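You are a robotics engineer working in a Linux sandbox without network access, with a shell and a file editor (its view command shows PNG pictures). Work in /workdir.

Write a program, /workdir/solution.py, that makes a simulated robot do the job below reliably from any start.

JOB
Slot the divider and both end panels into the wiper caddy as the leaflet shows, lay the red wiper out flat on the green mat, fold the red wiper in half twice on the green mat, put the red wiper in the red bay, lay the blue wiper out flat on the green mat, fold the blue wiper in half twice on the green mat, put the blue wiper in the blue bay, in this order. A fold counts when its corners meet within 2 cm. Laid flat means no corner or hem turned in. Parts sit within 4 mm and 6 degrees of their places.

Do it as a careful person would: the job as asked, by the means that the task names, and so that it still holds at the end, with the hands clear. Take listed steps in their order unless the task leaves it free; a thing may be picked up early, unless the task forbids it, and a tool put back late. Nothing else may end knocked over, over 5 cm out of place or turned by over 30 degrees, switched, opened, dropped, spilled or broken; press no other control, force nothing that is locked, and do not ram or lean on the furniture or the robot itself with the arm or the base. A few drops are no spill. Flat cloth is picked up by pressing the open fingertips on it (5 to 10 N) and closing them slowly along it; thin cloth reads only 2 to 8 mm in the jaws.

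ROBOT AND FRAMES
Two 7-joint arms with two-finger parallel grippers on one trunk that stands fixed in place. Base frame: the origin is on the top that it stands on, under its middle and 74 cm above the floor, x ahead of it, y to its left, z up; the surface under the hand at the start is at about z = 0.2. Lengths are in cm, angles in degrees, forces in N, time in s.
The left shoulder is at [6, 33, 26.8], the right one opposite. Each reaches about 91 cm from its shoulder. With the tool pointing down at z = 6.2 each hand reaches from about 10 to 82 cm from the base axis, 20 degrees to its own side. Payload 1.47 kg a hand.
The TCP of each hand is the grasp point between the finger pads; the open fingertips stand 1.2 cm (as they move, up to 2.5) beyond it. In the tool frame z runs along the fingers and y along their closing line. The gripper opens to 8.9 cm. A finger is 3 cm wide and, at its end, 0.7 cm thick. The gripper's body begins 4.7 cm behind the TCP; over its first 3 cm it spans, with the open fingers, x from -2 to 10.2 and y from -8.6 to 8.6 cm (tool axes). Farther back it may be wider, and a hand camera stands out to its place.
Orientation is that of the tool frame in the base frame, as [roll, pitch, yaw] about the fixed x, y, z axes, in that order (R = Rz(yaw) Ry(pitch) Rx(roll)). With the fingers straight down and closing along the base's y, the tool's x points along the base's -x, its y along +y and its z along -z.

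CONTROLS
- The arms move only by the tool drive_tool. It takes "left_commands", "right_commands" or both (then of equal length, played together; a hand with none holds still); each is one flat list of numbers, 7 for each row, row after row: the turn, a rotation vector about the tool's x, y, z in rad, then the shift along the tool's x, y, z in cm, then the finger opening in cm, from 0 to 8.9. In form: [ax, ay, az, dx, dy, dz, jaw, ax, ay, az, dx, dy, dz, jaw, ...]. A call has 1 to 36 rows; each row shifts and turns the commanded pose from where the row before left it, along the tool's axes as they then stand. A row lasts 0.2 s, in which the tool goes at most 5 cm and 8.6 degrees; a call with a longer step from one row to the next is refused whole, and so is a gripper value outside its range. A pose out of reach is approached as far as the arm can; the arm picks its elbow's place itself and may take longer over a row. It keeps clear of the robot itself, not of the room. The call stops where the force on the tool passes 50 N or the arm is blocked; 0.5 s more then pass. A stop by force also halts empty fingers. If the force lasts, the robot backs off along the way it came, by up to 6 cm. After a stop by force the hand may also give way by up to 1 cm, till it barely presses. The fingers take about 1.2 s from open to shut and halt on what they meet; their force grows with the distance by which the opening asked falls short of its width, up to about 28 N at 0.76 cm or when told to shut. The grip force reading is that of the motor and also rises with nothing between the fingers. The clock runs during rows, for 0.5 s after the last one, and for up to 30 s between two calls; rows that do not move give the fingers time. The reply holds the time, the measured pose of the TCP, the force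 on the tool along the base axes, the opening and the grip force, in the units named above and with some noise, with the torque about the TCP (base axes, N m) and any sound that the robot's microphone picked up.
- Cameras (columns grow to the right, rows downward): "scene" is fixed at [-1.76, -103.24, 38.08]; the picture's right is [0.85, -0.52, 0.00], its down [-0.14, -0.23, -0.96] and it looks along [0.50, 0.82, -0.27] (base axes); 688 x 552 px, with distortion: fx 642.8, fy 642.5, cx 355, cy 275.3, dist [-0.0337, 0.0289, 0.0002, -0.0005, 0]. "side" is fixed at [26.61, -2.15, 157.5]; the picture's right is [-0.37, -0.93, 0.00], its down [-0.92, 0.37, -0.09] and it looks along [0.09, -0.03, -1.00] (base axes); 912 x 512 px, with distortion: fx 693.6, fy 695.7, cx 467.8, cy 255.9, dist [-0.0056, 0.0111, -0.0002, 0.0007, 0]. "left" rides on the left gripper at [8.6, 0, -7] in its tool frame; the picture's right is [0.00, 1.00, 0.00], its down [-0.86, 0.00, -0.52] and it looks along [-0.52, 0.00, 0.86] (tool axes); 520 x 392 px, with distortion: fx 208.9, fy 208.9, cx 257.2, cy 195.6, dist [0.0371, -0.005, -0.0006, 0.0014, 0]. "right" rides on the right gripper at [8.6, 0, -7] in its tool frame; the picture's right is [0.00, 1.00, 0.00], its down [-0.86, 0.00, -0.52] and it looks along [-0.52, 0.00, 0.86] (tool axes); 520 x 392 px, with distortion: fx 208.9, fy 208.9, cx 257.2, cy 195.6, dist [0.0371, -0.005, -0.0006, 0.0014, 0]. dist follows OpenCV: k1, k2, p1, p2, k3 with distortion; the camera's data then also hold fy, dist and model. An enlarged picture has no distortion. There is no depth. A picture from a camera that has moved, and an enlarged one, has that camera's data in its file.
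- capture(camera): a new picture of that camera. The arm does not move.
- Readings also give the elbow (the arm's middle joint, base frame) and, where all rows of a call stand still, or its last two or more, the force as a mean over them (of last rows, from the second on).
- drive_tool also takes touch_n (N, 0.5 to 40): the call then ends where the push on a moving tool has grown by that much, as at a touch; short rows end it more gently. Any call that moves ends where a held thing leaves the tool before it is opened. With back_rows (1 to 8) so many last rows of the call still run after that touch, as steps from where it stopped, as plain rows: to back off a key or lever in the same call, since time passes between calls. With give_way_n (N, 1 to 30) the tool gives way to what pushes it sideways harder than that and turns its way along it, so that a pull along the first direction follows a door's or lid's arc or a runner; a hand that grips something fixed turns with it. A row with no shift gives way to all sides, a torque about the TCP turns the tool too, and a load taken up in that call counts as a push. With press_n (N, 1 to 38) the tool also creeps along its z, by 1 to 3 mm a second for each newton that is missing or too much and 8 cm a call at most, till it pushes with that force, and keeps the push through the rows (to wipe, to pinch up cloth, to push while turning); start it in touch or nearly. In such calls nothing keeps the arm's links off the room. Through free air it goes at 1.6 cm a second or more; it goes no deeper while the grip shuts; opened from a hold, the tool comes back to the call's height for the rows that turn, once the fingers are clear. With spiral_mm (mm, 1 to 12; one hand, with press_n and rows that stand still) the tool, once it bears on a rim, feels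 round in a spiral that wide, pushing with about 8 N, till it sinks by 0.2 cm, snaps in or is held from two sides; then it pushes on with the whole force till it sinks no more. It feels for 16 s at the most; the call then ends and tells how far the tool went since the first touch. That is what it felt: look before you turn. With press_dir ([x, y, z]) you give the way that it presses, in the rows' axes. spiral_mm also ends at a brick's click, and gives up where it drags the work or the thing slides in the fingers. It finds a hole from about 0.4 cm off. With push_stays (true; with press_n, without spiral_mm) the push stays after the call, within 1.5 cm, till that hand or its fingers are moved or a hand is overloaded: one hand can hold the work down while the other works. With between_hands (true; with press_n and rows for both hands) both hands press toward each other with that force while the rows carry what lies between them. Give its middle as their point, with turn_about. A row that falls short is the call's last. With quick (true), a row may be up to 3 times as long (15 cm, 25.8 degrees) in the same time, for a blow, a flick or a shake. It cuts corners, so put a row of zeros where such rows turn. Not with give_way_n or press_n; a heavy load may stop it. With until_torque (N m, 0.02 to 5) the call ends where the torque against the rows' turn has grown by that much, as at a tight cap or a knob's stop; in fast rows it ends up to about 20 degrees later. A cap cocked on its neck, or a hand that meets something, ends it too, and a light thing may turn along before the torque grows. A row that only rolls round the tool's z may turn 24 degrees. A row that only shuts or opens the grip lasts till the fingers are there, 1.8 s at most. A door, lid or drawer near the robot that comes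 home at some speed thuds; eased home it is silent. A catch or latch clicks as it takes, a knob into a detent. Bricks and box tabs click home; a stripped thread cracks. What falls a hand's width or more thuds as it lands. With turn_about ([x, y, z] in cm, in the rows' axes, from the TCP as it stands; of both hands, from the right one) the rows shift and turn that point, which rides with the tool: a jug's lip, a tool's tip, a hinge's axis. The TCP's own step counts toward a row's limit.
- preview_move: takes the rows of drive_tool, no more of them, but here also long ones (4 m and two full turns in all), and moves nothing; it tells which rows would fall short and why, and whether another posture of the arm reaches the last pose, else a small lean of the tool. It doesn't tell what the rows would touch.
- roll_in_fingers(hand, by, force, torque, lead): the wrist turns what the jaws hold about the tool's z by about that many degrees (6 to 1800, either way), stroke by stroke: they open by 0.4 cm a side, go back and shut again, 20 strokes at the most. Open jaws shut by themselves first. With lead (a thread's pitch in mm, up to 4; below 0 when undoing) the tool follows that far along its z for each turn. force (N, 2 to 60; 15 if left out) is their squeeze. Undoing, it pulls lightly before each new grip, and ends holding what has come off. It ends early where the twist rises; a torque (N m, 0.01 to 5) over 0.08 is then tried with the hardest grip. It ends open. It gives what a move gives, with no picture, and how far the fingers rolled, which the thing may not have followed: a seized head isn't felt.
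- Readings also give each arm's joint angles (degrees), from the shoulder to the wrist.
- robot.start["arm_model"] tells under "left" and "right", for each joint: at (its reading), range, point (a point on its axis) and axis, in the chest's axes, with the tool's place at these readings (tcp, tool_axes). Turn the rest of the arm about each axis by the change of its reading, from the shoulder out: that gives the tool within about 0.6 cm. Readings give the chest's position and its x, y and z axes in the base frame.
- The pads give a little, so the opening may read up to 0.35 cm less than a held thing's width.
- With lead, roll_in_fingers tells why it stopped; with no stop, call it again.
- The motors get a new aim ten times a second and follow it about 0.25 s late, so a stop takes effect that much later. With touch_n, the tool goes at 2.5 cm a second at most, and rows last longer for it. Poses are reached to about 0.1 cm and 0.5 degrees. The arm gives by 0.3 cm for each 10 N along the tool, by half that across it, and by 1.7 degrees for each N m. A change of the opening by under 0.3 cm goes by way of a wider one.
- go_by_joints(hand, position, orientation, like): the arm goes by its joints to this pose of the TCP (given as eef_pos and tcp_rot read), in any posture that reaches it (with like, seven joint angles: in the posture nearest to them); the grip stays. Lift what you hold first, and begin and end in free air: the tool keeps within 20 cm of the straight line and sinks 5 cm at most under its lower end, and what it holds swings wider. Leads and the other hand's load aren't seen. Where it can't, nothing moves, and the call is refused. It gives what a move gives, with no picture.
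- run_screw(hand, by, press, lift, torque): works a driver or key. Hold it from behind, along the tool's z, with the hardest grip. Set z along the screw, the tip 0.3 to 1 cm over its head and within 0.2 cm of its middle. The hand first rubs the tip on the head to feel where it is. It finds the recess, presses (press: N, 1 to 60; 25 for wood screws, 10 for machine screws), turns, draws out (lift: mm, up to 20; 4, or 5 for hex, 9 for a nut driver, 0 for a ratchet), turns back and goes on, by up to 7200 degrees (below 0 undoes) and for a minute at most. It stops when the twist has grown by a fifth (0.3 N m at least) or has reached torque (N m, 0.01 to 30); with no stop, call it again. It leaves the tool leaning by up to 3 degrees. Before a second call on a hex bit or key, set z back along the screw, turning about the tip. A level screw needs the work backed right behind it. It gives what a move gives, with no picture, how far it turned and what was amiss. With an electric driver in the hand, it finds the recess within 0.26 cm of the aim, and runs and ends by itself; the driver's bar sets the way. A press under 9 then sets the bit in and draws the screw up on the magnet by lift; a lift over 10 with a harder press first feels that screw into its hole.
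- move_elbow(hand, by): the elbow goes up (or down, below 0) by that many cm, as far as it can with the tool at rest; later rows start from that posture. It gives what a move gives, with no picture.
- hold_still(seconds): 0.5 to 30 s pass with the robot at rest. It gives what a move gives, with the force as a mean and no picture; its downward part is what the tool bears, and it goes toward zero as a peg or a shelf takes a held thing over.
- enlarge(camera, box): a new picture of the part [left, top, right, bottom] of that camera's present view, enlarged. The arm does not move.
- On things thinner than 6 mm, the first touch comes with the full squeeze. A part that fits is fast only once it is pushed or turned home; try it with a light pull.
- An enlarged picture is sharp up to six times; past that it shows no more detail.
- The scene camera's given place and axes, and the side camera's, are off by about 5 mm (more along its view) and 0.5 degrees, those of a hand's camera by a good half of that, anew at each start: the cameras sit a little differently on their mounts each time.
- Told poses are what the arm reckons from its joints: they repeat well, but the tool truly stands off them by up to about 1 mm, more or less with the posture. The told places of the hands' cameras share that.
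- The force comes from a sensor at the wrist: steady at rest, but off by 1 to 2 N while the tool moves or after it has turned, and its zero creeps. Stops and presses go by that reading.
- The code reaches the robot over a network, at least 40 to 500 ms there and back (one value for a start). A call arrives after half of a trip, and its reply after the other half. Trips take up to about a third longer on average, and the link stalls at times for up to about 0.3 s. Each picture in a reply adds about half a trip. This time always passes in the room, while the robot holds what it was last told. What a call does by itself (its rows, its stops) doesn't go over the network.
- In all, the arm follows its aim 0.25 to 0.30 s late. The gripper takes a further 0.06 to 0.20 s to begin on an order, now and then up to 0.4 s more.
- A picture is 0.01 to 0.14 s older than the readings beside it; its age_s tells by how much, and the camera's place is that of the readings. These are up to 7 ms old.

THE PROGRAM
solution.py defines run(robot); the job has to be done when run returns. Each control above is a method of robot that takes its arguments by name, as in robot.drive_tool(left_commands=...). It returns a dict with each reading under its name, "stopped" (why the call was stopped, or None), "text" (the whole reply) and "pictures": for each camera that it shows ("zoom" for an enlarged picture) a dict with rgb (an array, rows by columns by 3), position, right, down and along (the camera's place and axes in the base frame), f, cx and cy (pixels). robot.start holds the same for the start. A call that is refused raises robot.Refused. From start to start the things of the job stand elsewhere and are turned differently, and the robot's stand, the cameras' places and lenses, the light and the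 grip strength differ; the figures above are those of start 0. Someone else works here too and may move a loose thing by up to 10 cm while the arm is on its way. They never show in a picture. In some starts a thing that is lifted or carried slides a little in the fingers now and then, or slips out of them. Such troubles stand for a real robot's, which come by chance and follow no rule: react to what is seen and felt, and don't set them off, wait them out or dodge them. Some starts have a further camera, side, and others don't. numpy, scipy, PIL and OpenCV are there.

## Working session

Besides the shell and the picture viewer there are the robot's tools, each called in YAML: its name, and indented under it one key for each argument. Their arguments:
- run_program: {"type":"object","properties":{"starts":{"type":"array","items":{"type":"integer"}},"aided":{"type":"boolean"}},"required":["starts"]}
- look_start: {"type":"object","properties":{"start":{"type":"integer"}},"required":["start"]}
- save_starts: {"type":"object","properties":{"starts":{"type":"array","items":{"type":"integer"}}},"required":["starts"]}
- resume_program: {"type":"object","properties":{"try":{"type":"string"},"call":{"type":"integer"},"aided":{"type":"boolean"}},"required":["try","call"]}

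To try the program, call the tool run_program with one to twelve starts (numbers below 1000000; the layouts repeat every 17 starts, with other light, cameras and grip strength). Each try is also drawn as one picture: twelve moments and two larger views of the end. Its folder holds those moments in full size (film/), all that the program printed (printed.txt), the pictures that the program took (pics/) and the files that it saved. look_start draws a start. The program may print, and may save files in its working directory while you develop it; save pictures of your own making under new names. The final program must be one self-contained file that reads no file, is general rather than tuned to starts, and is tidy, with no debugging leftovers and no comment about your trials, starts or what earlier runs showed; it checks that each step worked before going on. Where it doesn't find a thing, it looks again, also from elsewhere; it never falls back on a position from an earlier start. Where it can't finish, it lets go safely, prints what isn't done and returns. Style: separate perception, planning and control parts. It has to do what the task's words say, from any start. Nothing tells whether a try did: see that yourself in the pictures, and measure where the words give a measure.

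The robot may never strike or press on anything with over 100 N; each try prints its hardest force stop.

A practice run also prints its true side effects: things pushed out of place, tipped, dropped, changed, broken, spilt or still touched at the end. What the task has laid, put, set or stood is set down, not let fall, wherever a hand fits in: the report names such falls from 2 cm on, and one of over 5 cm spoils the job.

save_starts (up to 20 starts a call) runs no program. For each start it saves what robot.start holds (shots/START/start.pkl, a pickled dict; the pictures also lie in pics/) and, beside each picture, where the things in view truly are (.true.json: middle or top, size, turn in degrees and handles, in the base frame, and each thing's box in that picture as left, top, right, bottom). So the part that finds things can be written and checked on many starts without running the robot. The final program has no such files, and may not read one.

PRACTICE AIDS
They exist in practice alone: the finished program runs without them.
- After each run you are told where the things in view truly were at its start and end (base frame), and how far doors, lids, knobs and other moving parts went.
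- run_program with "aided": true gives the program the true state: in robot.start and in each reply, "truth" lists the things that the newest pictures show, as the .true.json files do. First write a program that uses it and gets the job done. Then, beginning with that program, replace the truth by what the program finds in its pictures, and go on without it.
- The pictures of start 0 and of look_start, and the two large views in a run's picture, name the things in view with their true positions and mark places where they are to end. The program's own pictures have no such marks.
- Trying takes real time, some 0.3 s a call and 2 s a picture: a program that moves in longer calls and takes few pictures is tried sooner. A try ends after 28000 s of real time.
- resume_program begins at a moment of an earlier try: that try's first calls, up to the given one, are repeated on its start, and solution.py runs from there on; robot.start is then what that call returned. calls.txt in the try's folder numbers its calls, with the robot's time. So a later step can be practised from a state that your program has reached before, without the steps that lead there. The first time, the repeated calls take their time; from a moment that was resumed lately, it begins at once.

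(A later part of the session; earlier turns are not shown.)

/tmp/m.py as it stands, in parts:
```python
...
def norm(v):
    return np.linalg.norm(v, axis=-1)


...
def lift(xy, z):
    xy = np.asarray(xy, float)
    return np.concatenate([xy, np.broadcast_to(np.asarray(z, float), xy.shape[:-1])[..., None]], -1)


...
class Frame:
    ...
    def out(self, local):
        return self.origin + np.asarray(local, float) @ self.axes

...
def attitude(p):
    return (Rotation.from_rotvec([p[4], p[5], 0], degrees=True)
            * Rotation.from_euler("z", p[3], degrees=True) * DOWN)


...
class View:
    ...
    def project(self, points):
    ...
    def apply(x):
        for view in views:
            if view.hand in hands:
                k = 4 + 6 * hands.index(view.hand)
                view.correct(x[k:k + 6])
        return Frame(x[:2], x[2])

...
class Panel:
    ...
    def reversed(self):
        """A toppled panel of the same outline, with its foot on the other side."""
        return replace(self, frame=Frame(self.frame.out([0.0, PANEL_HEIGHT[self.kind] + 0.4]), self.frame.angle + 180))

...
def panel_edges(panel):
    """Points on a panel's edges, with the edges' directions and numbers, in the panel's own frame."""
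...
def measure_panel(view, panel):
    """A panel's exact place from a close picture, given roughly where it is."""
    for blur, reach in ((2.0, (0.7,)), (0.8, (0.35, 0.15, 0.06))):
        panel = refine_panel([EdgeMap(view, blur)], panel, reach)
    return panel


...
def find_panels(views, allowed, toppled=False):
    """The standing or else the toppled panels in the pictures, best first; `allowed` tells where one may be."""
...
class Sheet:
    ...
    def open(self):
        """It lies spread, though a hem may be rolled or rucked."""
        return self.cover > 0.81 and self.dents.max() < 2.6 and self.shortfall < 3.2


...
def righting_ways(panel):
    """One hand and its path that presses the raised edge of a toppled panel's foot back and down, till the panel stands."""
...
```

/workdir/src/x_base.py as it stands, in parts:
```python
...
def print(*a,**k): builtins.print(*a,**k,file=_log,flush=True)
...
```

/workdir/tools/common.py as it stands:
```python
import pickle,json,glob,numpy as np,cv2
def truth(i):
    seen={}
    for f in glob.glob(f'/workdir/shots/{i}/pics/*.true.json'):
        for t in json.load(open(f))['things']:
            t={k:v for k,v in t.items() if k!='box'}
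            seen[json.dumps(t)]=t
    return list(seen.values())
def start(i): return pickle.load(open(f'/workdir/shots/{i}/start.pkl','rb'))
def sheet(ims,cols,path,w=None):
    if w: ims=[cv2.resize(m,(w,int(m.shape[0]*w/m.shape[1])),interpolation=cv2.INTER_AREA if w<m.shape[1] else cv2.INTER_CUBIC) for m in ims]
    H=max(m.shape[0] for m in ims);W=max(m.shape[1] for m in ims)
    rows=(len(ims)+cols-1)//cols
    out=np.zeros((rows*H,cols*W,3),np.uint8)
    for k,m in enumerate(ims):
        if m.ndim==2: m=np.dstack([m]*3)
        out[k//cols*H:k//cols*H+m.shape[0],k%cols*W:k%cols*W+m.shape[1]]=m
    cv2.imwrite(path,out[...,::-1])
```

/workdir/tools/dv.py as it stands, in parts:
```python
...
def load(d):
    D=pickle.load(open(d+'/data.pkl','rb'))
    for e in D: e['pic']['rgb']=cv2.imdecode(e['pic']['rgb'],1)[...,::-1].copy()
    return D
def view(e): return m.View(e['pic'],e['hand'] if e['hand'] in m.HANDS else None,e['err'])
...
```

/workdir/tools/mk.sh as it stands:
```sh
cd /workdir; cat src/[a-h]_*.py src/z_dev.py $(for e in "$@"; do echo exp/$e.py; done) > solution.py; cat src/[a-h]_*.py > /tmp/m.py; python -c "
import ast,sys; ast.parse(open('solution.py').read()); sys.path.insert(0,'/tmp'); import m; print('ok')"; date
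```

```bash
cd /workdir; cat tools/dv.py | head -40; grep -n -E "stand_up|right_panel|TROUB|insert|look_over" runs/041_start8/log.txt | cut -c1-330 | head -40;  grep -n -E "stand_up|right_panel|TROUB|insert|look_over" runs/041_start10/log.txt | cut -c1-330 | head -30
```

```text
import sys,glob,os; sys.path[:0]=['/workdir/tools','/tmp']
from common import *
import m
def load(d):
    D=pickle.load(open(d+'/data.pkl','rb'))
    for e in D: e['pic']['rgb']=cv2.imdecode(e['pic']['rgb'],1)[...,::-1].copy()
    return D
def view(e): return m.View(e['pic'],e['hand'] if e['hand'] in m.HANDS else None,e['err'])
def dirs(p): return [p] if p.startswith('/') else sorted(glob.glob(f'/workdir/runs/{p}*'),key=lambda d:(os.path.basename(d)[:3],int(d.split('start')[-1])))
def draw(e,label):
    im=e['pic']['rgb'].copy(); v=view(e); T=e['truth'] or []; T=T['things'] if isinstance(T,dict) else T
    for t in T:
        if 'own_corners' in t and not os.environ.get('RAW'):
            for k,c in enumerate(t['own_corners']):
                p=tuple(int(a) for a in v.project(np.array(c))); cv2.circle(im,p,2,(255,255,0),-1); cv2.putText(im,str(k),(p[0]+4,p[1]),0,.45,(255,255,0),1)
    cv2.putText(im,f"{label}#{e['n']}{e['hand'][0]} {e['tag']}",(3,20),0,.7,(255,255,0),2); return im
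if __name__=='__main__':
    # dv.py cols width run:selector ...   selector = tags or numbers, comma separated
    ims=[]
    for a in sys.argv[3:]:
        p,sel=a.split(':'); sel=sel.split(',')
        for d in dirs(p):
            if os.path.exists(d+'/data.pkl'): ims+=[draw(e,d.split('start')[-1][-6:]) for e in load(d) if str(e['n']) in sel or e['tag'] in sel or any('-' in s and int(s.split('-')[0])<=e['n']<=int(s.split('-')[1]) for s in sel)]
    print(len(ims)); sheet(ims,int(sys.argv[1]),'/workdir/v/a.png',int(sys.argv[2]))
7:  34.5 > insert divider 0.0
9:  44.6   look_over_mat [21.3, 18.7] -0.1 room 16.1 spot [37.4, -0.0] [('end panel', 0.71, [44.3, -19.0]), ('end panel', 0.66, [21.3, -14.9]), ('divider', 0.66, [33.0, -12.2])]
18:  99.8 > insert end panel 17.8
23: 153.9   TROUBLE in insert the end panel does not go into its slot
27: 160.5 > insert end panel 17.8
29: 171.2   look_over_mat [21.2, 18.8] -0.1 room 16.2 spot [37.3, -0.0] [('end panel', 0.68, [44.2, -18.9]), ('end panel', 0.66, [21.2, -14.8])]
36: 221.5 > insert end panel -17.8
41: 239.4   TROUBLE in slot_panel stopped in row 12 (right hand): the held thing left the tool; the commanded pose is now the measured one
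42: 239.4   TROUBLE in insert stopped in row 12 (right hand): the held thing left the tool; the commanded pose is now the measured one
45: 244.4 > insert end panel -17.8
47: 253.9   look_over_mat [21.2, 18.6] 0.0 room 16.2 spot [37.4, 0.0] [('divider', 0.37, [22.5, -22.4])]
48: 253.9 > stand_up
50: 273.7   right_panel False right [29.5, -8.4, 4.8, -134.6, -8.5, 8.4, 6.0] [([25.8, -12.3, 1.0], -47.0, 99), ([59.2, -35.9, 4.9], -90.0, 0), ([41.5, -35.9, 3.1], -90.0, 0)]
56: 309.8   TROUBLE in right_panel a pose was out of reach
57: 309.8   TROUBLE in stand_up a pose was out of reach
61: 320.8   look_over_mat [21.4, 18.9] 0.0 room 16.1 spot [37.5, 0.0] [('divider', 0.31, [27.2, 26.9]), ('divider', 0.3, [-3.1, -1.5])]
62: 320.8 > stand_up
66: 352.5   right_panel False right [29.9, -9.0, 4.8, -137.0, -8.2, 8.8, 6.0] [([25.8, -12.3, 1.0], -47.0, 99), ([59.2, -35.9, 4.9], -90.0, 0), ([41.5, -35.9, 3.1], -90.0, 0)]
72: 389.6   TROUBLE in right_panel a pose was out of reach
73: 389.6   TROUBLE in stand_up a pose was out of reach
76: 392.3   TROUBLE in look_over_mat a pose was out of reach
79: 393.1   TROUBLE in look_over_mat a pose was out of reach
81: 393.1   TROUBLE in insert no standing end panel was found
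84: 393.9   TROUBLE in is_seated a pose was out of reach
87: 394.8   TROUBLE in is_seated a pose was out of reach
90: 395.6   TROUBLE in is_seated a pose was out of reach
6:  34.6 > insert divider 0.0
8:  44.9   look_over_mat [21.2, 8.7] -0.0 room 16.1 spot [37.3, -6.5] [('end panel', 0.69, [45.6, -22.1]), ('divider', 0.67, [36.2, -18.0]), ('end panel', 0.67, [26.6, -19.4])]
17: 100.6 > insert end panel 17.8
23: 126.7   TROUBLE in slot_panel stopped in row 14 (right hand): the held thing left the tool; the commanded pose is now the measured one
24: 126.7   TROUBLE in insert stopped in row 14 (right hand): the held thing left the tool; the commanded pose is now the measured one
27: 131.7 > insert end panel 17.8
29: 143.2   look_over_mat [21.2, 8.5] -0.1 room 16.1 spot [37.3, -6.8] [('end panel', 0.65, [26.6, -19.4]), ('end panel', 0.32, [44.0, -24.0]), ('divider', 0.31, [41.2, -23.1])]
37: 192.7 > insert end panel -17.8
39: 204.2   look_over_mat [21.1, 8.5] -0.0 room 16.1 spot [37.2, -6.7] [('divider', 0.33, [-1.9, -0.5]), ('end panel', 0.32, [44.0, -24.1]), ('divider', 0.31, [41.2, -23.2])]
40: 204.2 > stand_up
41: 219.3   right_panel False right [38.0, -23.8, 4.6, -201.1, -6.5, -16.8, 6.0] [([59.2, -46.1, 4.9], 90.0, 0), ([43.4, -25.4, 1.0], 69.0, 99), ([41.4, -46.0, 3.1], 90.0, 0)]
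42: 230.9   right_panel False right [39.0, -23.8, 4.6, -200.7, -6.3, -16.8, 6.0] [([59.2, -46.1, 4.9], 90.0, 0), ([43.4, -25.4, 1.0], 69.0, 99), ([41.4, -46.0, 3.1], 90.0, 0)]
45: 244.4   look_over_mat [21.1, 8.5] -0.0 room 16.1 spot [37.2, -6.7] [('end panel', 0.34, [43.0, -26.9]), ('divider', 0.3, [-0.6, -0.5])]
46: 244.4 > stand_up
47: 259.5   right_panel False right [38.9, -23.9, 4.6, -200.4, -6.3, -16.9, 6.0] [([59.2, -46.1, 4.9], 90.0, 0), ([43.4, -25.4, 1.0], 69.0, 99), ([41.4, -46.0, 3.1], 90.0, 0)]
50: 272.3   look_over_mat [21.4, 8.6] -0.4 room 16.0 spot [37.2, -6.8] []
51: 272.3 > stand_up
52: 286.8   right_panel False right [37.8, -24.2, 4.6, -198.0, -5.6, -17.1, 6.0] [([59.2, -46.1, 4.9], 90.0, 0), ([43.4, -25.4, 1.0], 69.0, 99), ([41.4, -46.0, 3.1], 90.0, 0)]
53: 298.4   right_panel False right [39.0, -23.8, 4.6, -200.7, -6.4, -16.8, 6.0] [([59.2, -46.1, 4.9], 90.0, 0), ([43.4, -25.4, 1.0], 69.0, 99), ([41.4, -46.0, 3.1], 90.0, 0)]
56: 312.4   look_over_mat [21.1, 8.3] -0.0 room 16.1 spot [37.2, -6.9] [('end panel', 0.33, [41.0, -26.2]), ('divider', 0.31, [26.3, 21.1]), ('divider', 0.3, [-1.8, -0.5])]
57: 312.4 > stand_up
58: 327.8   right_panel False right [39.0, -23.7, 4.6, -201.2, -6.5, -16.8, 6.0] [([59.2, -46.1, 4.9], 90.0, 0), ([43.4, -25.4, 1.0], 69.0, 99), ([41.4, -46.0, 3.1], 90.0, 0)]
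59: 327.8   TROUBLE in insert no standing end panel was found
62: 332.8 > insert end panel -17.8
64: 342.7   look_over_mat [21.2, 8.5] -0.0 room 16.1 spot [37.3, -6.7] [('end panel', 0.33, [44.0, -24.1]), ('divider', 0.32, [41.2, -23.2])]
65: 342.7 > stand_up
66: 358.7   right_panel False right [37.9, -23.7, 4.6, -201.8, -6.7, -16.7, 6.0] [([59.2, -46.1, 4.9], 90.0, 0), ([43.4, -25.4, 1.0], 69.0, 99), ([41.4, -46.0, 3.1], 90.0, 0)]
67: 370.2   right_panel False right [38.9, -23.7, 4.6, -201.0, -6.4, -16.8, 6.0] [([59.2, -46.1, 4.9], 90.0, 0), ([43.4, -25.4, 1.0], 69.0, 99), ([41.4, -46.0, 3.1], 90.0, 0)]
70: 383.7   look_over_mat [21.2, 8.5] -0.0 room 16.0 spot [37.2, -6.7] [('end panel', 0.33, [43.0, -26.8])]
71: 383.7 > stand_up
```

```bash
cd /workdir; sh tools/mk.sh g2 >/dev/null; cat > /tmp/t1.py <<'E'
import sys; sys.path[:0]=['/workdir/tools','/tmp']
from dv import *
ims=[]
for r,ns in (('041_start8',None),('041_start10',None)):
    D=load('/workdir/runs/'+r)
    E=[e for e in D if e['tag']=='stand_up'][:2]
    for e in E:
        im=cv2.resize(e['pic']['rgb'],None,fx=1,fy=1); v=view(e)
        T=e['truth']; T=T['things'] if isinstance(T,dict) else T
        for t in T:
            if t.get('tilt',0)>45: print(r,e['n'],t, im.shape, v.eye)
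        ims.append(im)
sheet(ims,2,'/workdir/v/a.png',1400)
E
python /tmp/t1.py
```

```text
041_start8 20 {'name': 'caddy end panel', 'centre': [25.8, -12.3, 1.0], 'size': [17.8, 2.8, 8.5], 'yaw': -47.0, 'tilt': 99, 'foot_top_z': [-1.1, 3.0]} (392, 520, 3) [ 27.55475739 -11.00499485  26.40624823]
041_start8 21 {'name': 'caddy end panel', 'centre': [25.8, -12.3, 1.0], 'size': [17.8, 2.8, 8.5], 'yaw': -47.0, 'tilt': 99, 'foot_top_z': [-1.1, 3.0]} (392, 520, 3) [ 23.59344734 -14.21994387  26.16909648]
041_start8 21 {'name': 'blue hose plug', 'centre': [36.2, -59.1, 0.8], 'size': [1.6, 1.6, 5.2], 'yaw': 0.0, 'tilt': 90, 'foot_top_z': [-0.2, 1.7]} (392, 520, 3) [ 23.59344734 -14.21994387  26.16909648]
041_start8 21 {'name': 'yellow hose plug', 'centre': [40.2, -65.6, 0.8], 'size': [1.6, 1.6, 5.2], 'yaw': 0.0, 'tilt': 90, 'foot_top_z': [-0.2, 1.7]} (392, 520, 3) [ 23.59344734 -14.21994387  26.16909648]
041_start8 21 {'name': 'red hose plug', 'centre': [32.2, -53.6, 0.8], 'size': [1.6, 1.6, 5.2], 'yaw': 0.0, 'tilt': 90, 'foot_top_z': [-0.2, 1.7]} (392, 520, 3) [ 23.59344734 -14.21994387  26.16909648]
041_start8 21 {'name': 'blue hose plug', 'centre': [28.2, -59.1, 0.8], 'size': [1.6, 1.6, 5.2], 'yaw': 0.0, 'tilt': 90, 'foot_top_z': [-0.2, 1.7]} (392, 520, 3) [ 23.59344734 -14.21994387  26.16909648]
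041_start8 21 {'name': 'red hose plug', 'centre': [24.2, -53.6, 0.8], 'size': [1.6, 1.6, 5.2], 'yaw': 0.0, 'tilt': 90, 'foot_top_z': [-0.2, 1.7]} (392, 520, 3) [ 23.59344734 -14.21994387  26.16909648]
041_start10 18 {'name': 'caddy end panel', 'centre': [43.4, -25.4, 1.0], 'size': [17.8, 2.8, 8.5], 'yaw': 69.0, 'tilt': 99, 'foot_top_z': [-1.1, 3.0]} (392, 520, 3) [ 40.86942277 -24.28739288  26.16282777]
041_start10 19 {'name': 'caddy end panel', 'centre': [43.4, -25.4, 1.0], 'size': [17.8, 2.8, 8.5], 'yaw': 69.0, 'tilt': 99, 'foot_top_z': [-1.1, 3.0]} (392, 520, 3) [ 40.8912251  -24.44588358  26.11319177]
```

View /workdir/v/a.png

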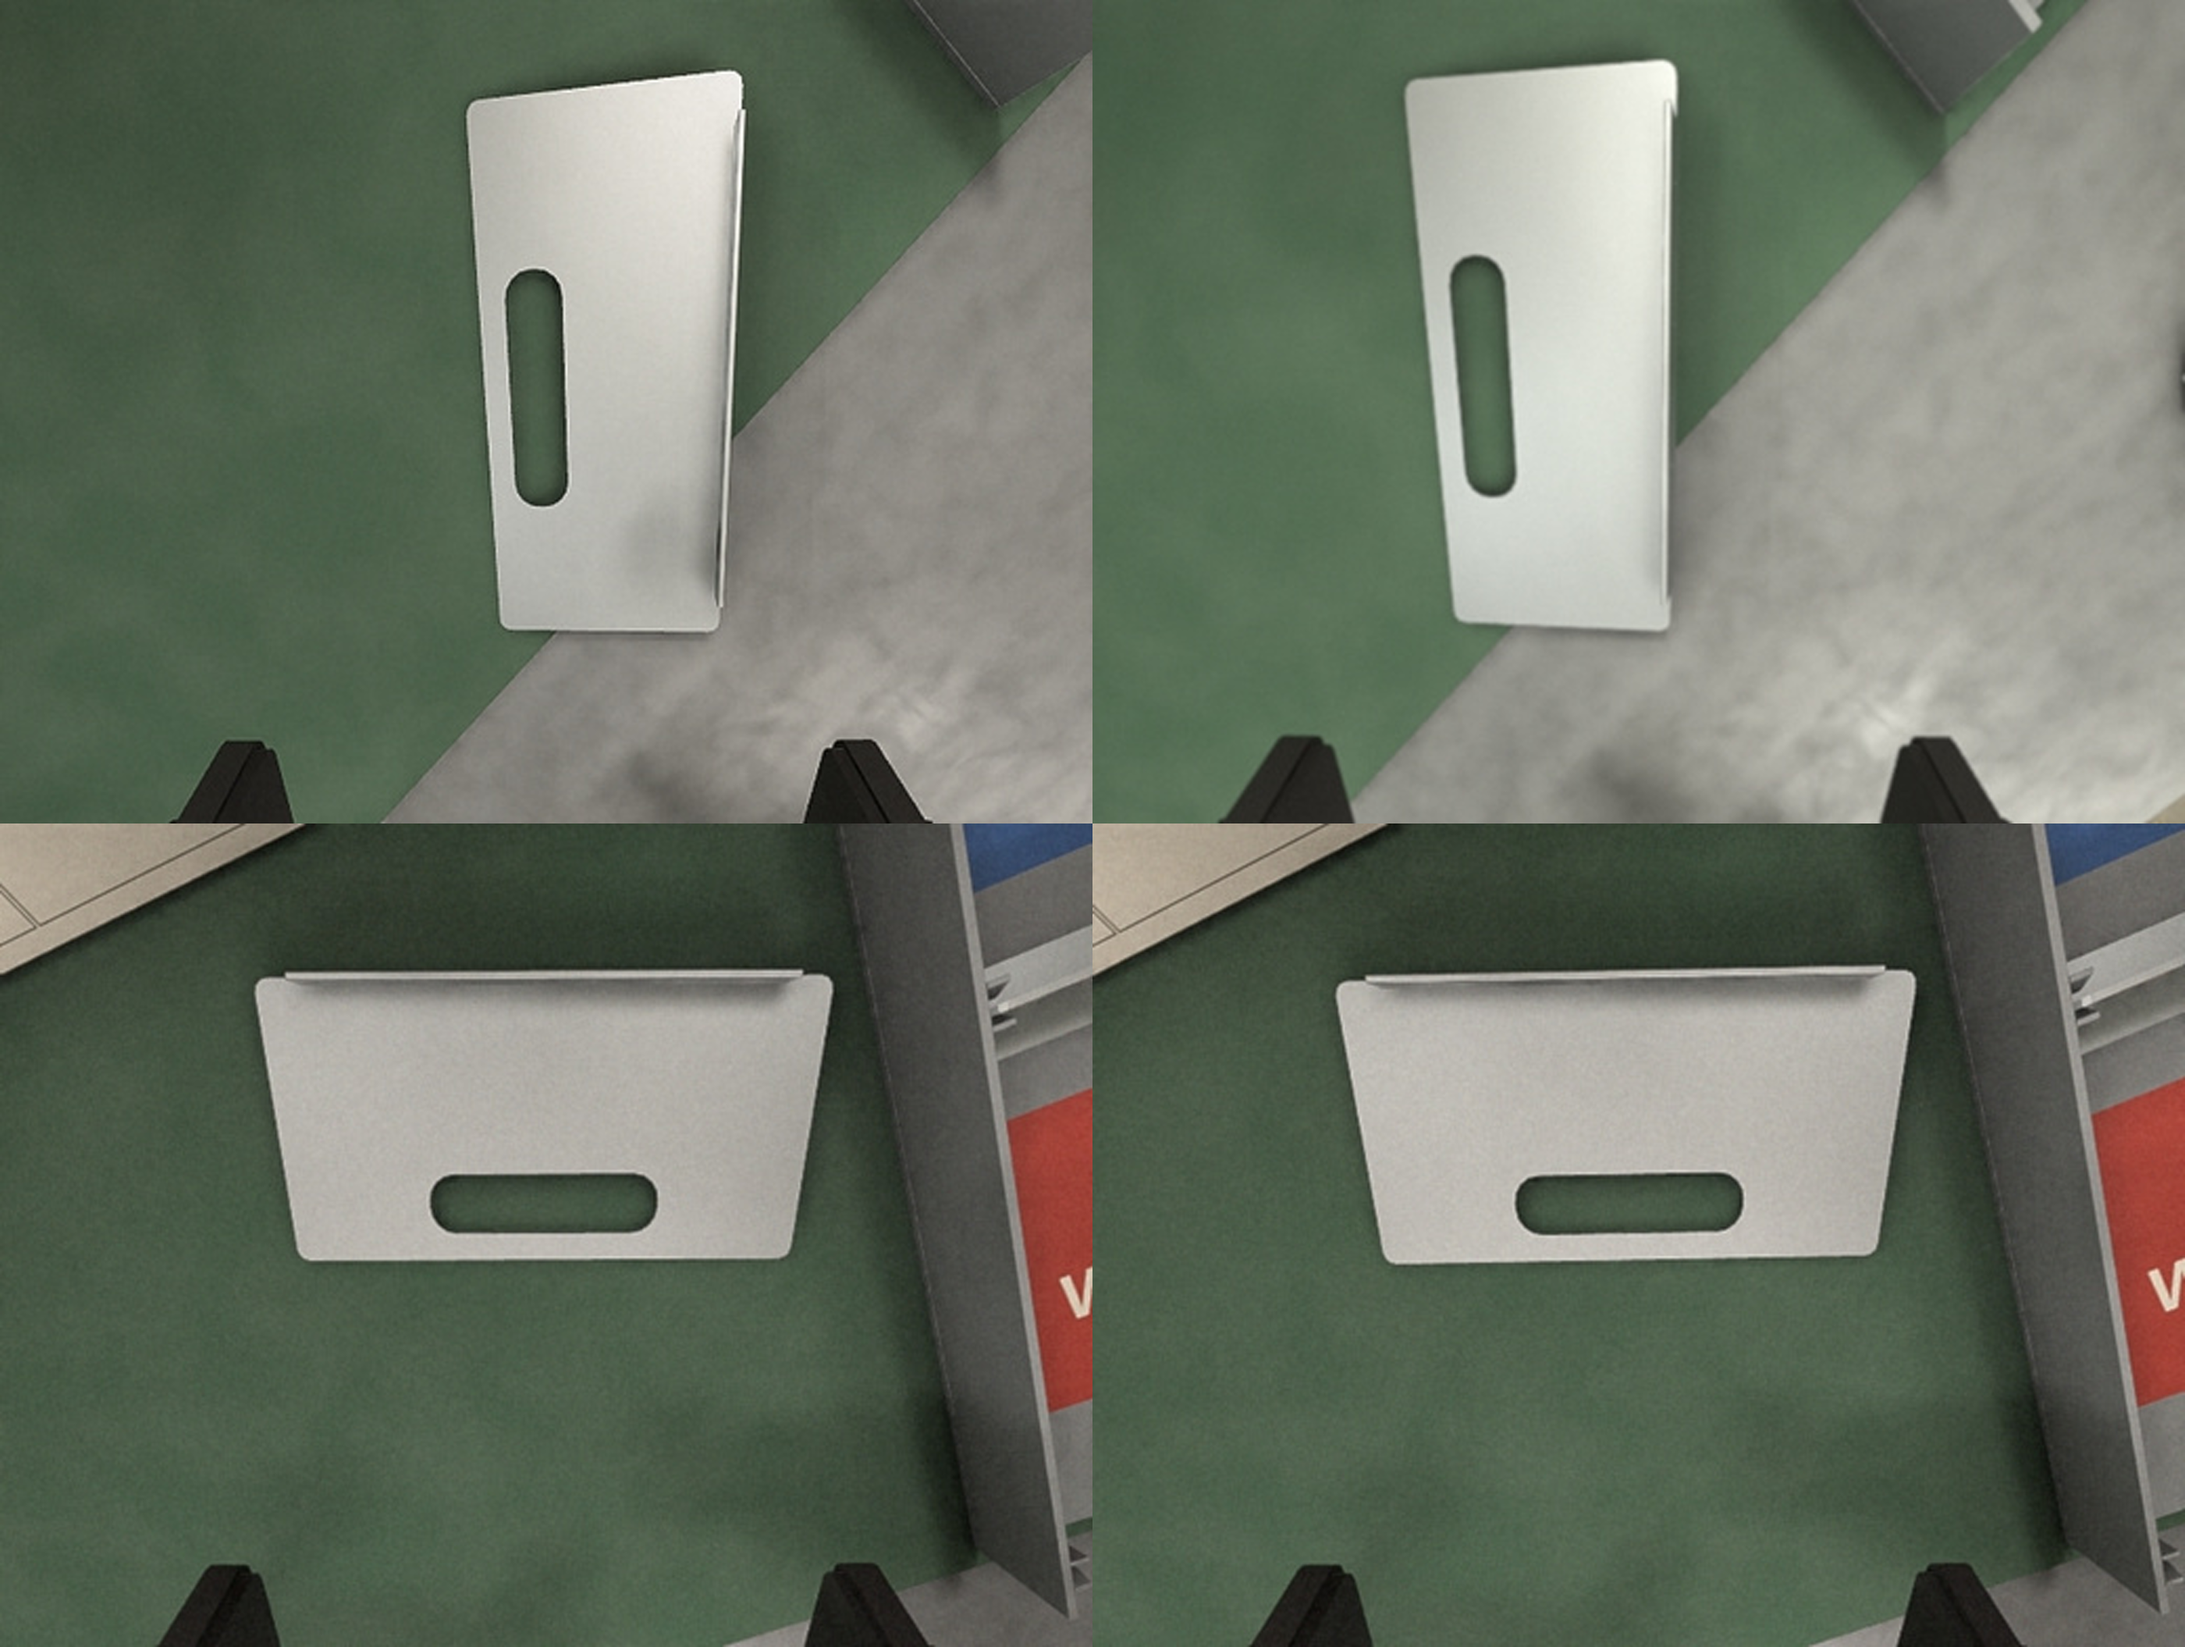

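```bash
cd /workdir; cat > /tmp/t1.py <<'E'
import sys; sys.path[:0]=['/workdir/tools','/tmp']
from dv import *
ims=[]
for r in ('041_start8','041_start10'):
    D=load('/workdir/runs/'+r)
    k=next(i for i,e in enumerate(D) if e['tag']=='stand_up')
    views=[view(e) for e in D[k-2:k]]
    P=m.find_panels(views, lambda xy: np.ones(xy.shape[:-1],bool), toppled=True)
    print([(p.kind,p.tilt,round(p.score,2),p.frame.origin.round(1),round(p.frame.angle)) for p in P])
    e=D[k]; v=view(e)
    c=[t for t in (e['truth']['things'] if isinstance(e['truth'],dict) else e['truth']) if t.get('tilt',0)>95][0]['centre']
    p=min(P,key=lambda p: m.norm(p.frame.origin-c[:2]))
    for q in (p,p.reversed()):
        q=m.measure_panel(v,m.measure_panel(v,q)); print(q.kind,q.tilt,q.score,q.frame.origin,q.frame.angle)
        pts,_,n=m.panel_edges(q); W=m.lift(q.frame.out(pts[:,:2]),q.floor+pts[:,2]); im=cv2.resize(e['pic']['rgb'],None,fx=2,fy=2)
        for w,j in zip(v.project(W),n): cv2.circle(im,tuple(int(2*a) for a in w),3,[(255,0,0),(255,255,0),(0,0,255)][min(j,2)],-1)
        for h,path in m.righting_ways(q)[:1]:
            print(h,np.round(path[0],1),np.round(path[-1],1))
            for s in (-1,1):
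                tip=path[0][:3]+m.attitude(path[0]).apply([[x,s*3.2,2.0] for x in (-1.5,0,1.5)])
                for w in v.project(tip): cv2.circle(im,tuple(int(2*a) for a in w),5,(255,0,255),2)
        ims.append(im)
sheet(ims,2,'/workdir/v/a.png',800)
E
python /tmp/t1.py
```

```text
[('end panel', 100.0, 0.75, array([ 22.4, -15.5]), -48), ('divider', 105.0, 0.52, array([ 21.6, -35.1]), -90), ('end panel', 80.0, 0.51, array([28.9, -9.7]), 131), ('end panel', 80.0, 0.37, array([ 31.7, -48.3]), -1), ('end panel', 80.0, 0.33, array([ 62.3, -10.4]), 6), ('divider', 105.0, 0.31, array([ 43.1, -36. ]), 91)]
end panel 80.0 0.20432179923119456 [ 28.80524201 -10.1194774 ] 133.00622106680686
right [  29.9   -9.1    4.8 -137.    -8.2    8.8    6. ] [  31.7   -7.4    2.4 -137.    -8.2    8.8    6. ]
end panel 80.0 0.4049915728171002 [ 22.79826363 -14.93383746] 310.8562210668069
left [ 21.7 -15.9   4.8  40.9   7.8  -9.1   6. ] [ 19.8 -17.5   2.4  40.9   7.8  -9.1   6. ]
[('end panel', 100.0, 0.83, array([ 47.5, -26.9]), 70), ('end panel', 80.0, 0.6, array([ 39.1, -23.7]), -110), ('divider', 105.0, 0.5, array([ 21.6, -45.1]), -91), ('end panel', 80.0, 0.38, array([-8.2,  7.8]), 184), ('end panel', 100.0, 0.35, array([ 40.7, -45.2]), 91)]
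end panel 100.0 0.6655815440865375 [ 47.46084799 -26.93358425] 69.7272041290924
right [  47.9  -27.1    4.7 -200.3    4.2   11.3    6. ] [  51.2  -28.3    2.4 -200.3    4.2   11.3    6. ]
end panel 100.0 0.33344478009785317 [ 39.64955073 -23.9483999 ] 248.7272041290924
right [  39.   -23.7    4.6 -201.3   -6.5  -16.8    6. ] [  35.8  -22.4    2.3 -201.3   -6.5  -16.8    6. ]
```

View /workdir/v/a.png

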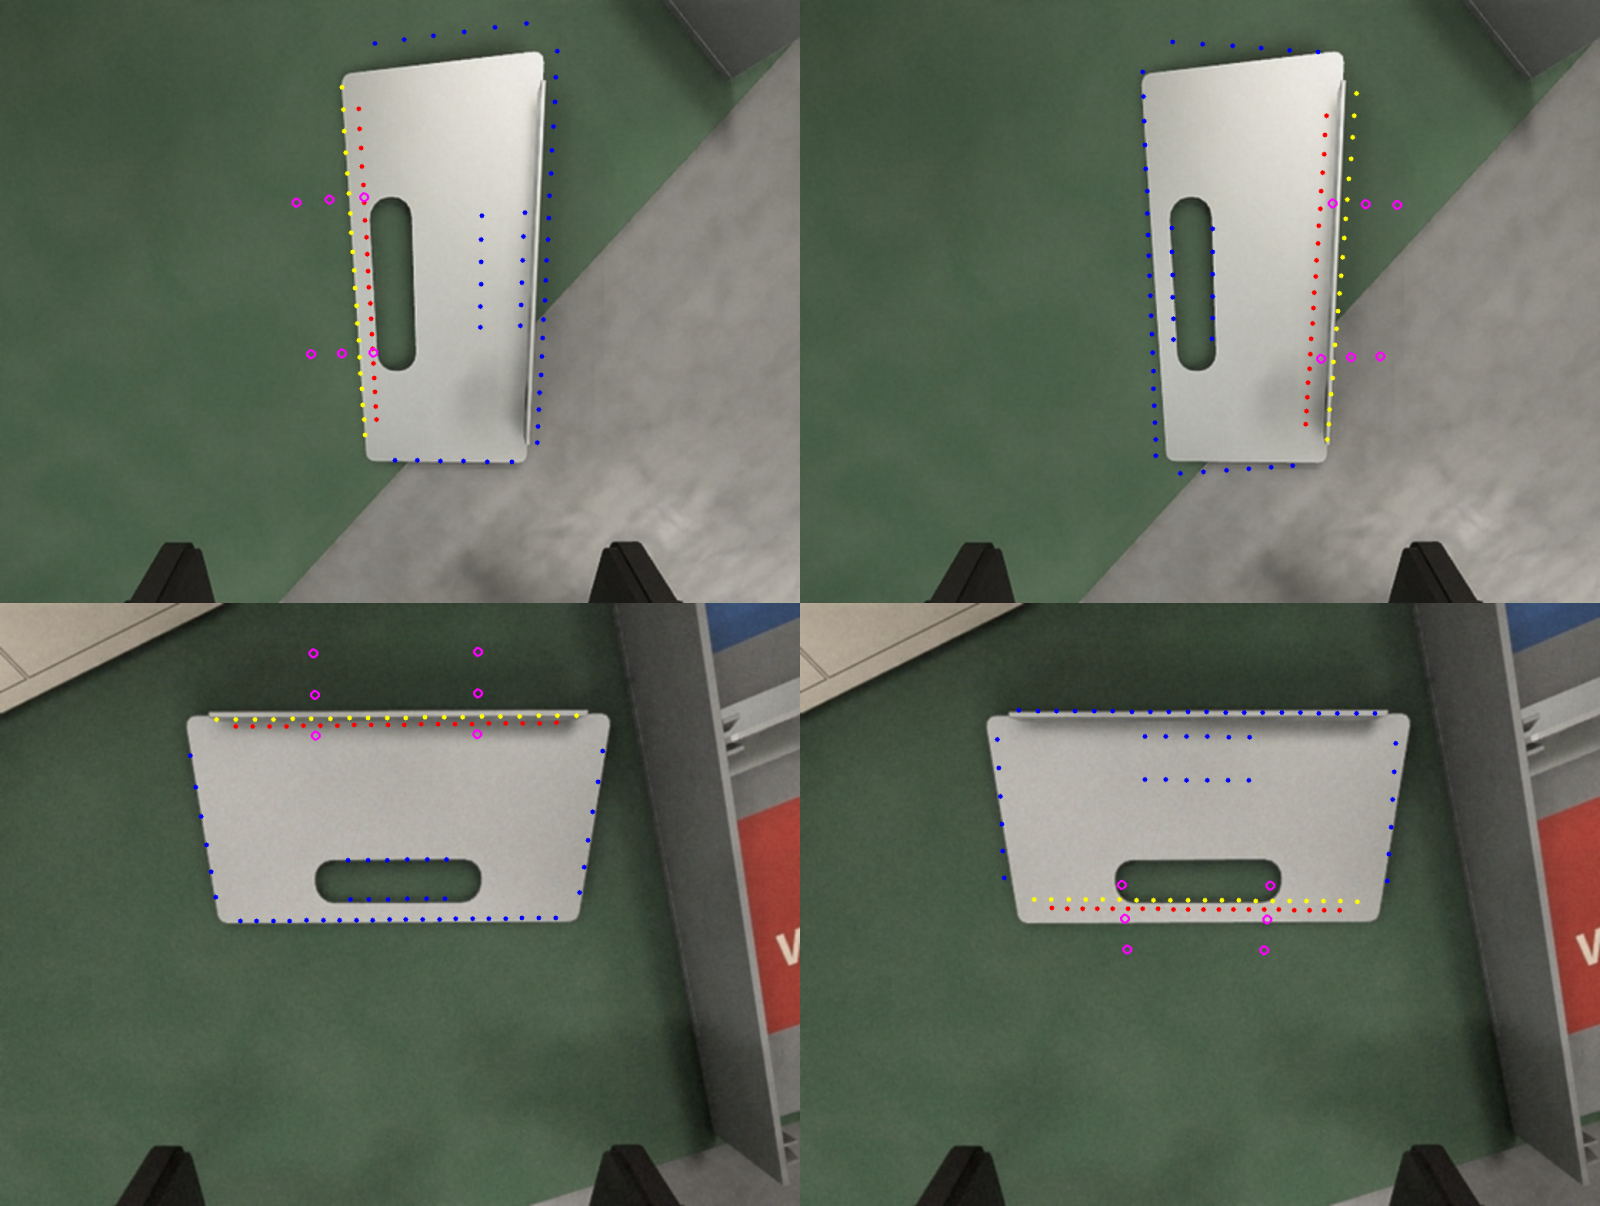

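```bash
cd /workdir; grep -n -E "is_seated|TROUB|insert|slot_panel|plan_tr" runs/041_start6/log.txt | cut -c1-260 | head -12; grep -n -E "is_seated|TROUB|insert|slot_panel|plan_tr|!" runs/041_start8/log.txt | cut -c1-260 | sed -n 4,32p; python tools/dv.py 2 700 /workdir/runs/041_start6:$(grep -m1 -o "is_seated #[0-9]*" runs/041_start6/log.txt | tr -dc 0-9); python - <<'E'
import sys; sys.path[:0]=['/workdir/tools','/tmp']
from dv import *
C=pickle.load(open('/workdir/runs/041_start6/calls.pkl','rb'))
for tag,kw,r in C:
    if 50<r['t']<85: print(round(r['t'],1),tag,kw,np.round(r['right_eef_pos'],1),np.round(r['right_force'],1),r['right_opening'],r['stopped'])
E
```

```text
7:  41.4 > insert divider 0.0
11:  60.4   plan_transfer right (180, 0, 0.0) pick [26.5, 11.5, 4.7, -61.6] place [36.5, -10.9, 4.1, -90.0]
16:  87.8   TROUBLE in slot_panel stopped in row 2 (right hand): the held thing left the tool; the commanded pose is now the measured one
17:  87.8   TROUBLE in insert stopped in row 2 (right hand): the held thing left the tool; the commanded pose is now the measured one
19:  93.3   is_seated #9 False score 0.39 off [-0.07, 1.31] -0.7 caddy [36.51, -10.94] 0.1 TRUE ([36.5, -11.0, 3.0], -90.0) ([36.5, -10.7, 5.6], -90.0, 17)
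20:  93.3 > insert divider 0.0
36: 147.2   TROUBLE in insert no standing divider was found
38: 155.1   is_seated #18 False score 0.41 off [-0.09, 1.31] -0.4 caddy [36.49, -10.91] -0.1 TRUE ([36.5, -11.0, 3.0], -90.0) ([36.5, -10.7, 5.6], -90.0, 17)
39: 155.1 > insert divider 0.0
55: 211.7   TROUBLE in insert no standing divider was found
57: 218.9   is_seated #27 False score 0.40 off [-0.07, 1.27] -0.4 caddy [36.5, -10.91] -0.0 TRUE ([36.5, -11.0, 3.0], -90.0) ([36.5, -10.7, 5.6], -90.0, 17)
58: 218.9 > insert divider 0.0
17:  99.8   is_seated #9 True score 0.64 off [-0.1, 0.07] 0.0 caddy [41.46, -36.01] -0.1 TRUE ([41.5, -36.0, 3.0], -90.0) ([41.5, -35.9, 3.1], -90.0, 0)
18:  99.8 > insert end panel 17.8
20: 103.8   plan_transfer right (0, 0, 0.0) pick [44.3, -19.0, 6.7, -144.1] place [59.3, -36.0, 6.1, -270.1]
22: 139.9   slot_panel False 2.37
23: 153.9   TROUBLE in insert the end panel does not go into its slot
26: 160.5   is_seated #11 False score 0.12 off [-0.86, -0.97] 2.5 caddy [41.46, -35.96] -0.1 TRUE ([41.5, -36.0, 3.0], -90.0) ([44.5, -19.0, 4.5], 36.0, 0)
27: 160.5 > insert end panel 17.8
31: 175.2   plan_transfer right (0, 0, 0.0) pick [44.2, -18.9, 6.7, -144.2] place [59.3, -36.0, 6.1, -270.1]
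33: 212.1   slot_panel True 0.72
35: 221.5   is_seated #15 True score 0.58 off [-0.15, 0.07] -0.2 caddy [41.44, -36.02] -0.1 TRUE ([41.5, -36.0, 3.0], -90.0) ([59.2, -35.9, 4.9], -90.0, 0)
36: 221.5 > insert end panel -17.8
37: 221.5   plan_transfer right (0, 0, 0.0) pick [21.2, -14.8, 6.7, -225.4] place [23.6, -36.0, 6.1, -270.1]
40: 236.5       ! heard: thud | stopped in row 12 (right hand): the held thing left the tool; the commanded pose is now the measured one
41: 239.4   TROUBLE in slot_panel stopped in row 12 (right hand): the held thing left the tool; the commanded pose is now the measured one
42: 239.4   TROUBLE in insert stopped in row 12 (right hand): the held thing left the tool; the commanded pose is now the measured one
44: 244.4   is_seated #17 False score 0.18 off [0.52, -0.96] 0.4 caddy [41.4, -36.05] 0.0 TRUE ([41.5, -36.0, 3.0], -90.0) ([25.8, -12.3, 1.0], -47.0, 99)
45: 244.4 > insert end panel -17.8
55: 308.2       ! left hand out of reach, approached as far as the arm can: row 5 (row 5: the arm would meet the robot's body; short by 0.4 cm and 0.0 degrees)
56: 309.8   TROUBLE in right_panel a pose was out of reach
57: 309.8   TROUBLE in stand_up a pose was out of reach
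59: 309.8       ! left hand out of reach, approached as far as the arm can: row 2 (row 2: the arm would meet the other arm; short by 2.3 cm and 0.0 degrees)
71: 388.0       ! left hand out of reach, approached as far as the arm can: row 5 (row 5: the arm would meet the robot's body; short by 0.4 cm and 0.0 degrees)
72: 389.6   TROUBLE in right_panel a pose was out of reach
73: 389.6   TROUBLE in stand_up a pose was out of reach
75: 391.4       ! left hand out of reach, approached as far as the arm can: row 1 (row 1: the arm would meet the other arm; short by 2.9 cm and 2.0 degrees)
76: 392.3   TROUBLE in look_over_mat a pose was out of reach
78: 392.3       ! left hand out of reach, approached as far as the arm can: row 1 (row 1: the arm would meet the other arm; short by 4.0 cm and 2.0 degrees)
79: 393.1   TROUBLE in look_over_mat a pose was out of reach
81: 393.1   TROUBLE in insert no standing end panel was found
1
50.6 look_over_mat {} [ 40. -61.  32.] [-0.2 -0.1  0. ] 8.88 None
51.4 look_over_mat {} [ 40. -61.  32.] [-0.1 -0.1 -0.2] 8.88 None
55.5 plan_transfer {} [ 40. -61.  32.] [-0.2  0.   0.1] 8.88 None
56.3 plan_transfer {} [ 39.9 -61.   34. ] [-0.5  0.  -0.1] 8.88 None
61.3 inspect {} [ 39.9 -60.9  34. ] [-0.2 -0.2  0. ] 8.88 None
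69.2 inspect {} [19.3 10.4 15.6] [-0.2  0.1  0.1] 8.88 None
70.1 inspect {} [19.3 10.4 15.6] [-0.1  0.   0. ] 8.88 None
71.9 insert {} [18.9  9.  34. ] [-0.3  0.2  0.2] 8.88 None
77.1 insert {} [26.6 11.4 11.7] [ 0.1 -0.2  0.3] 3.0 None
80.5 insert {'touch_n': 8.0} [26.6 11.5  4.7] [-0.5  0.2  0.1] 3.0 None
82.1 insert {} [26.6 11.5  4.7] [-0.4  0.3  0.2] 0.21 None
83.1 insert {} [26.6 11.4  4.7] [-0.2  0.5 -0.2] 0.21 None
```

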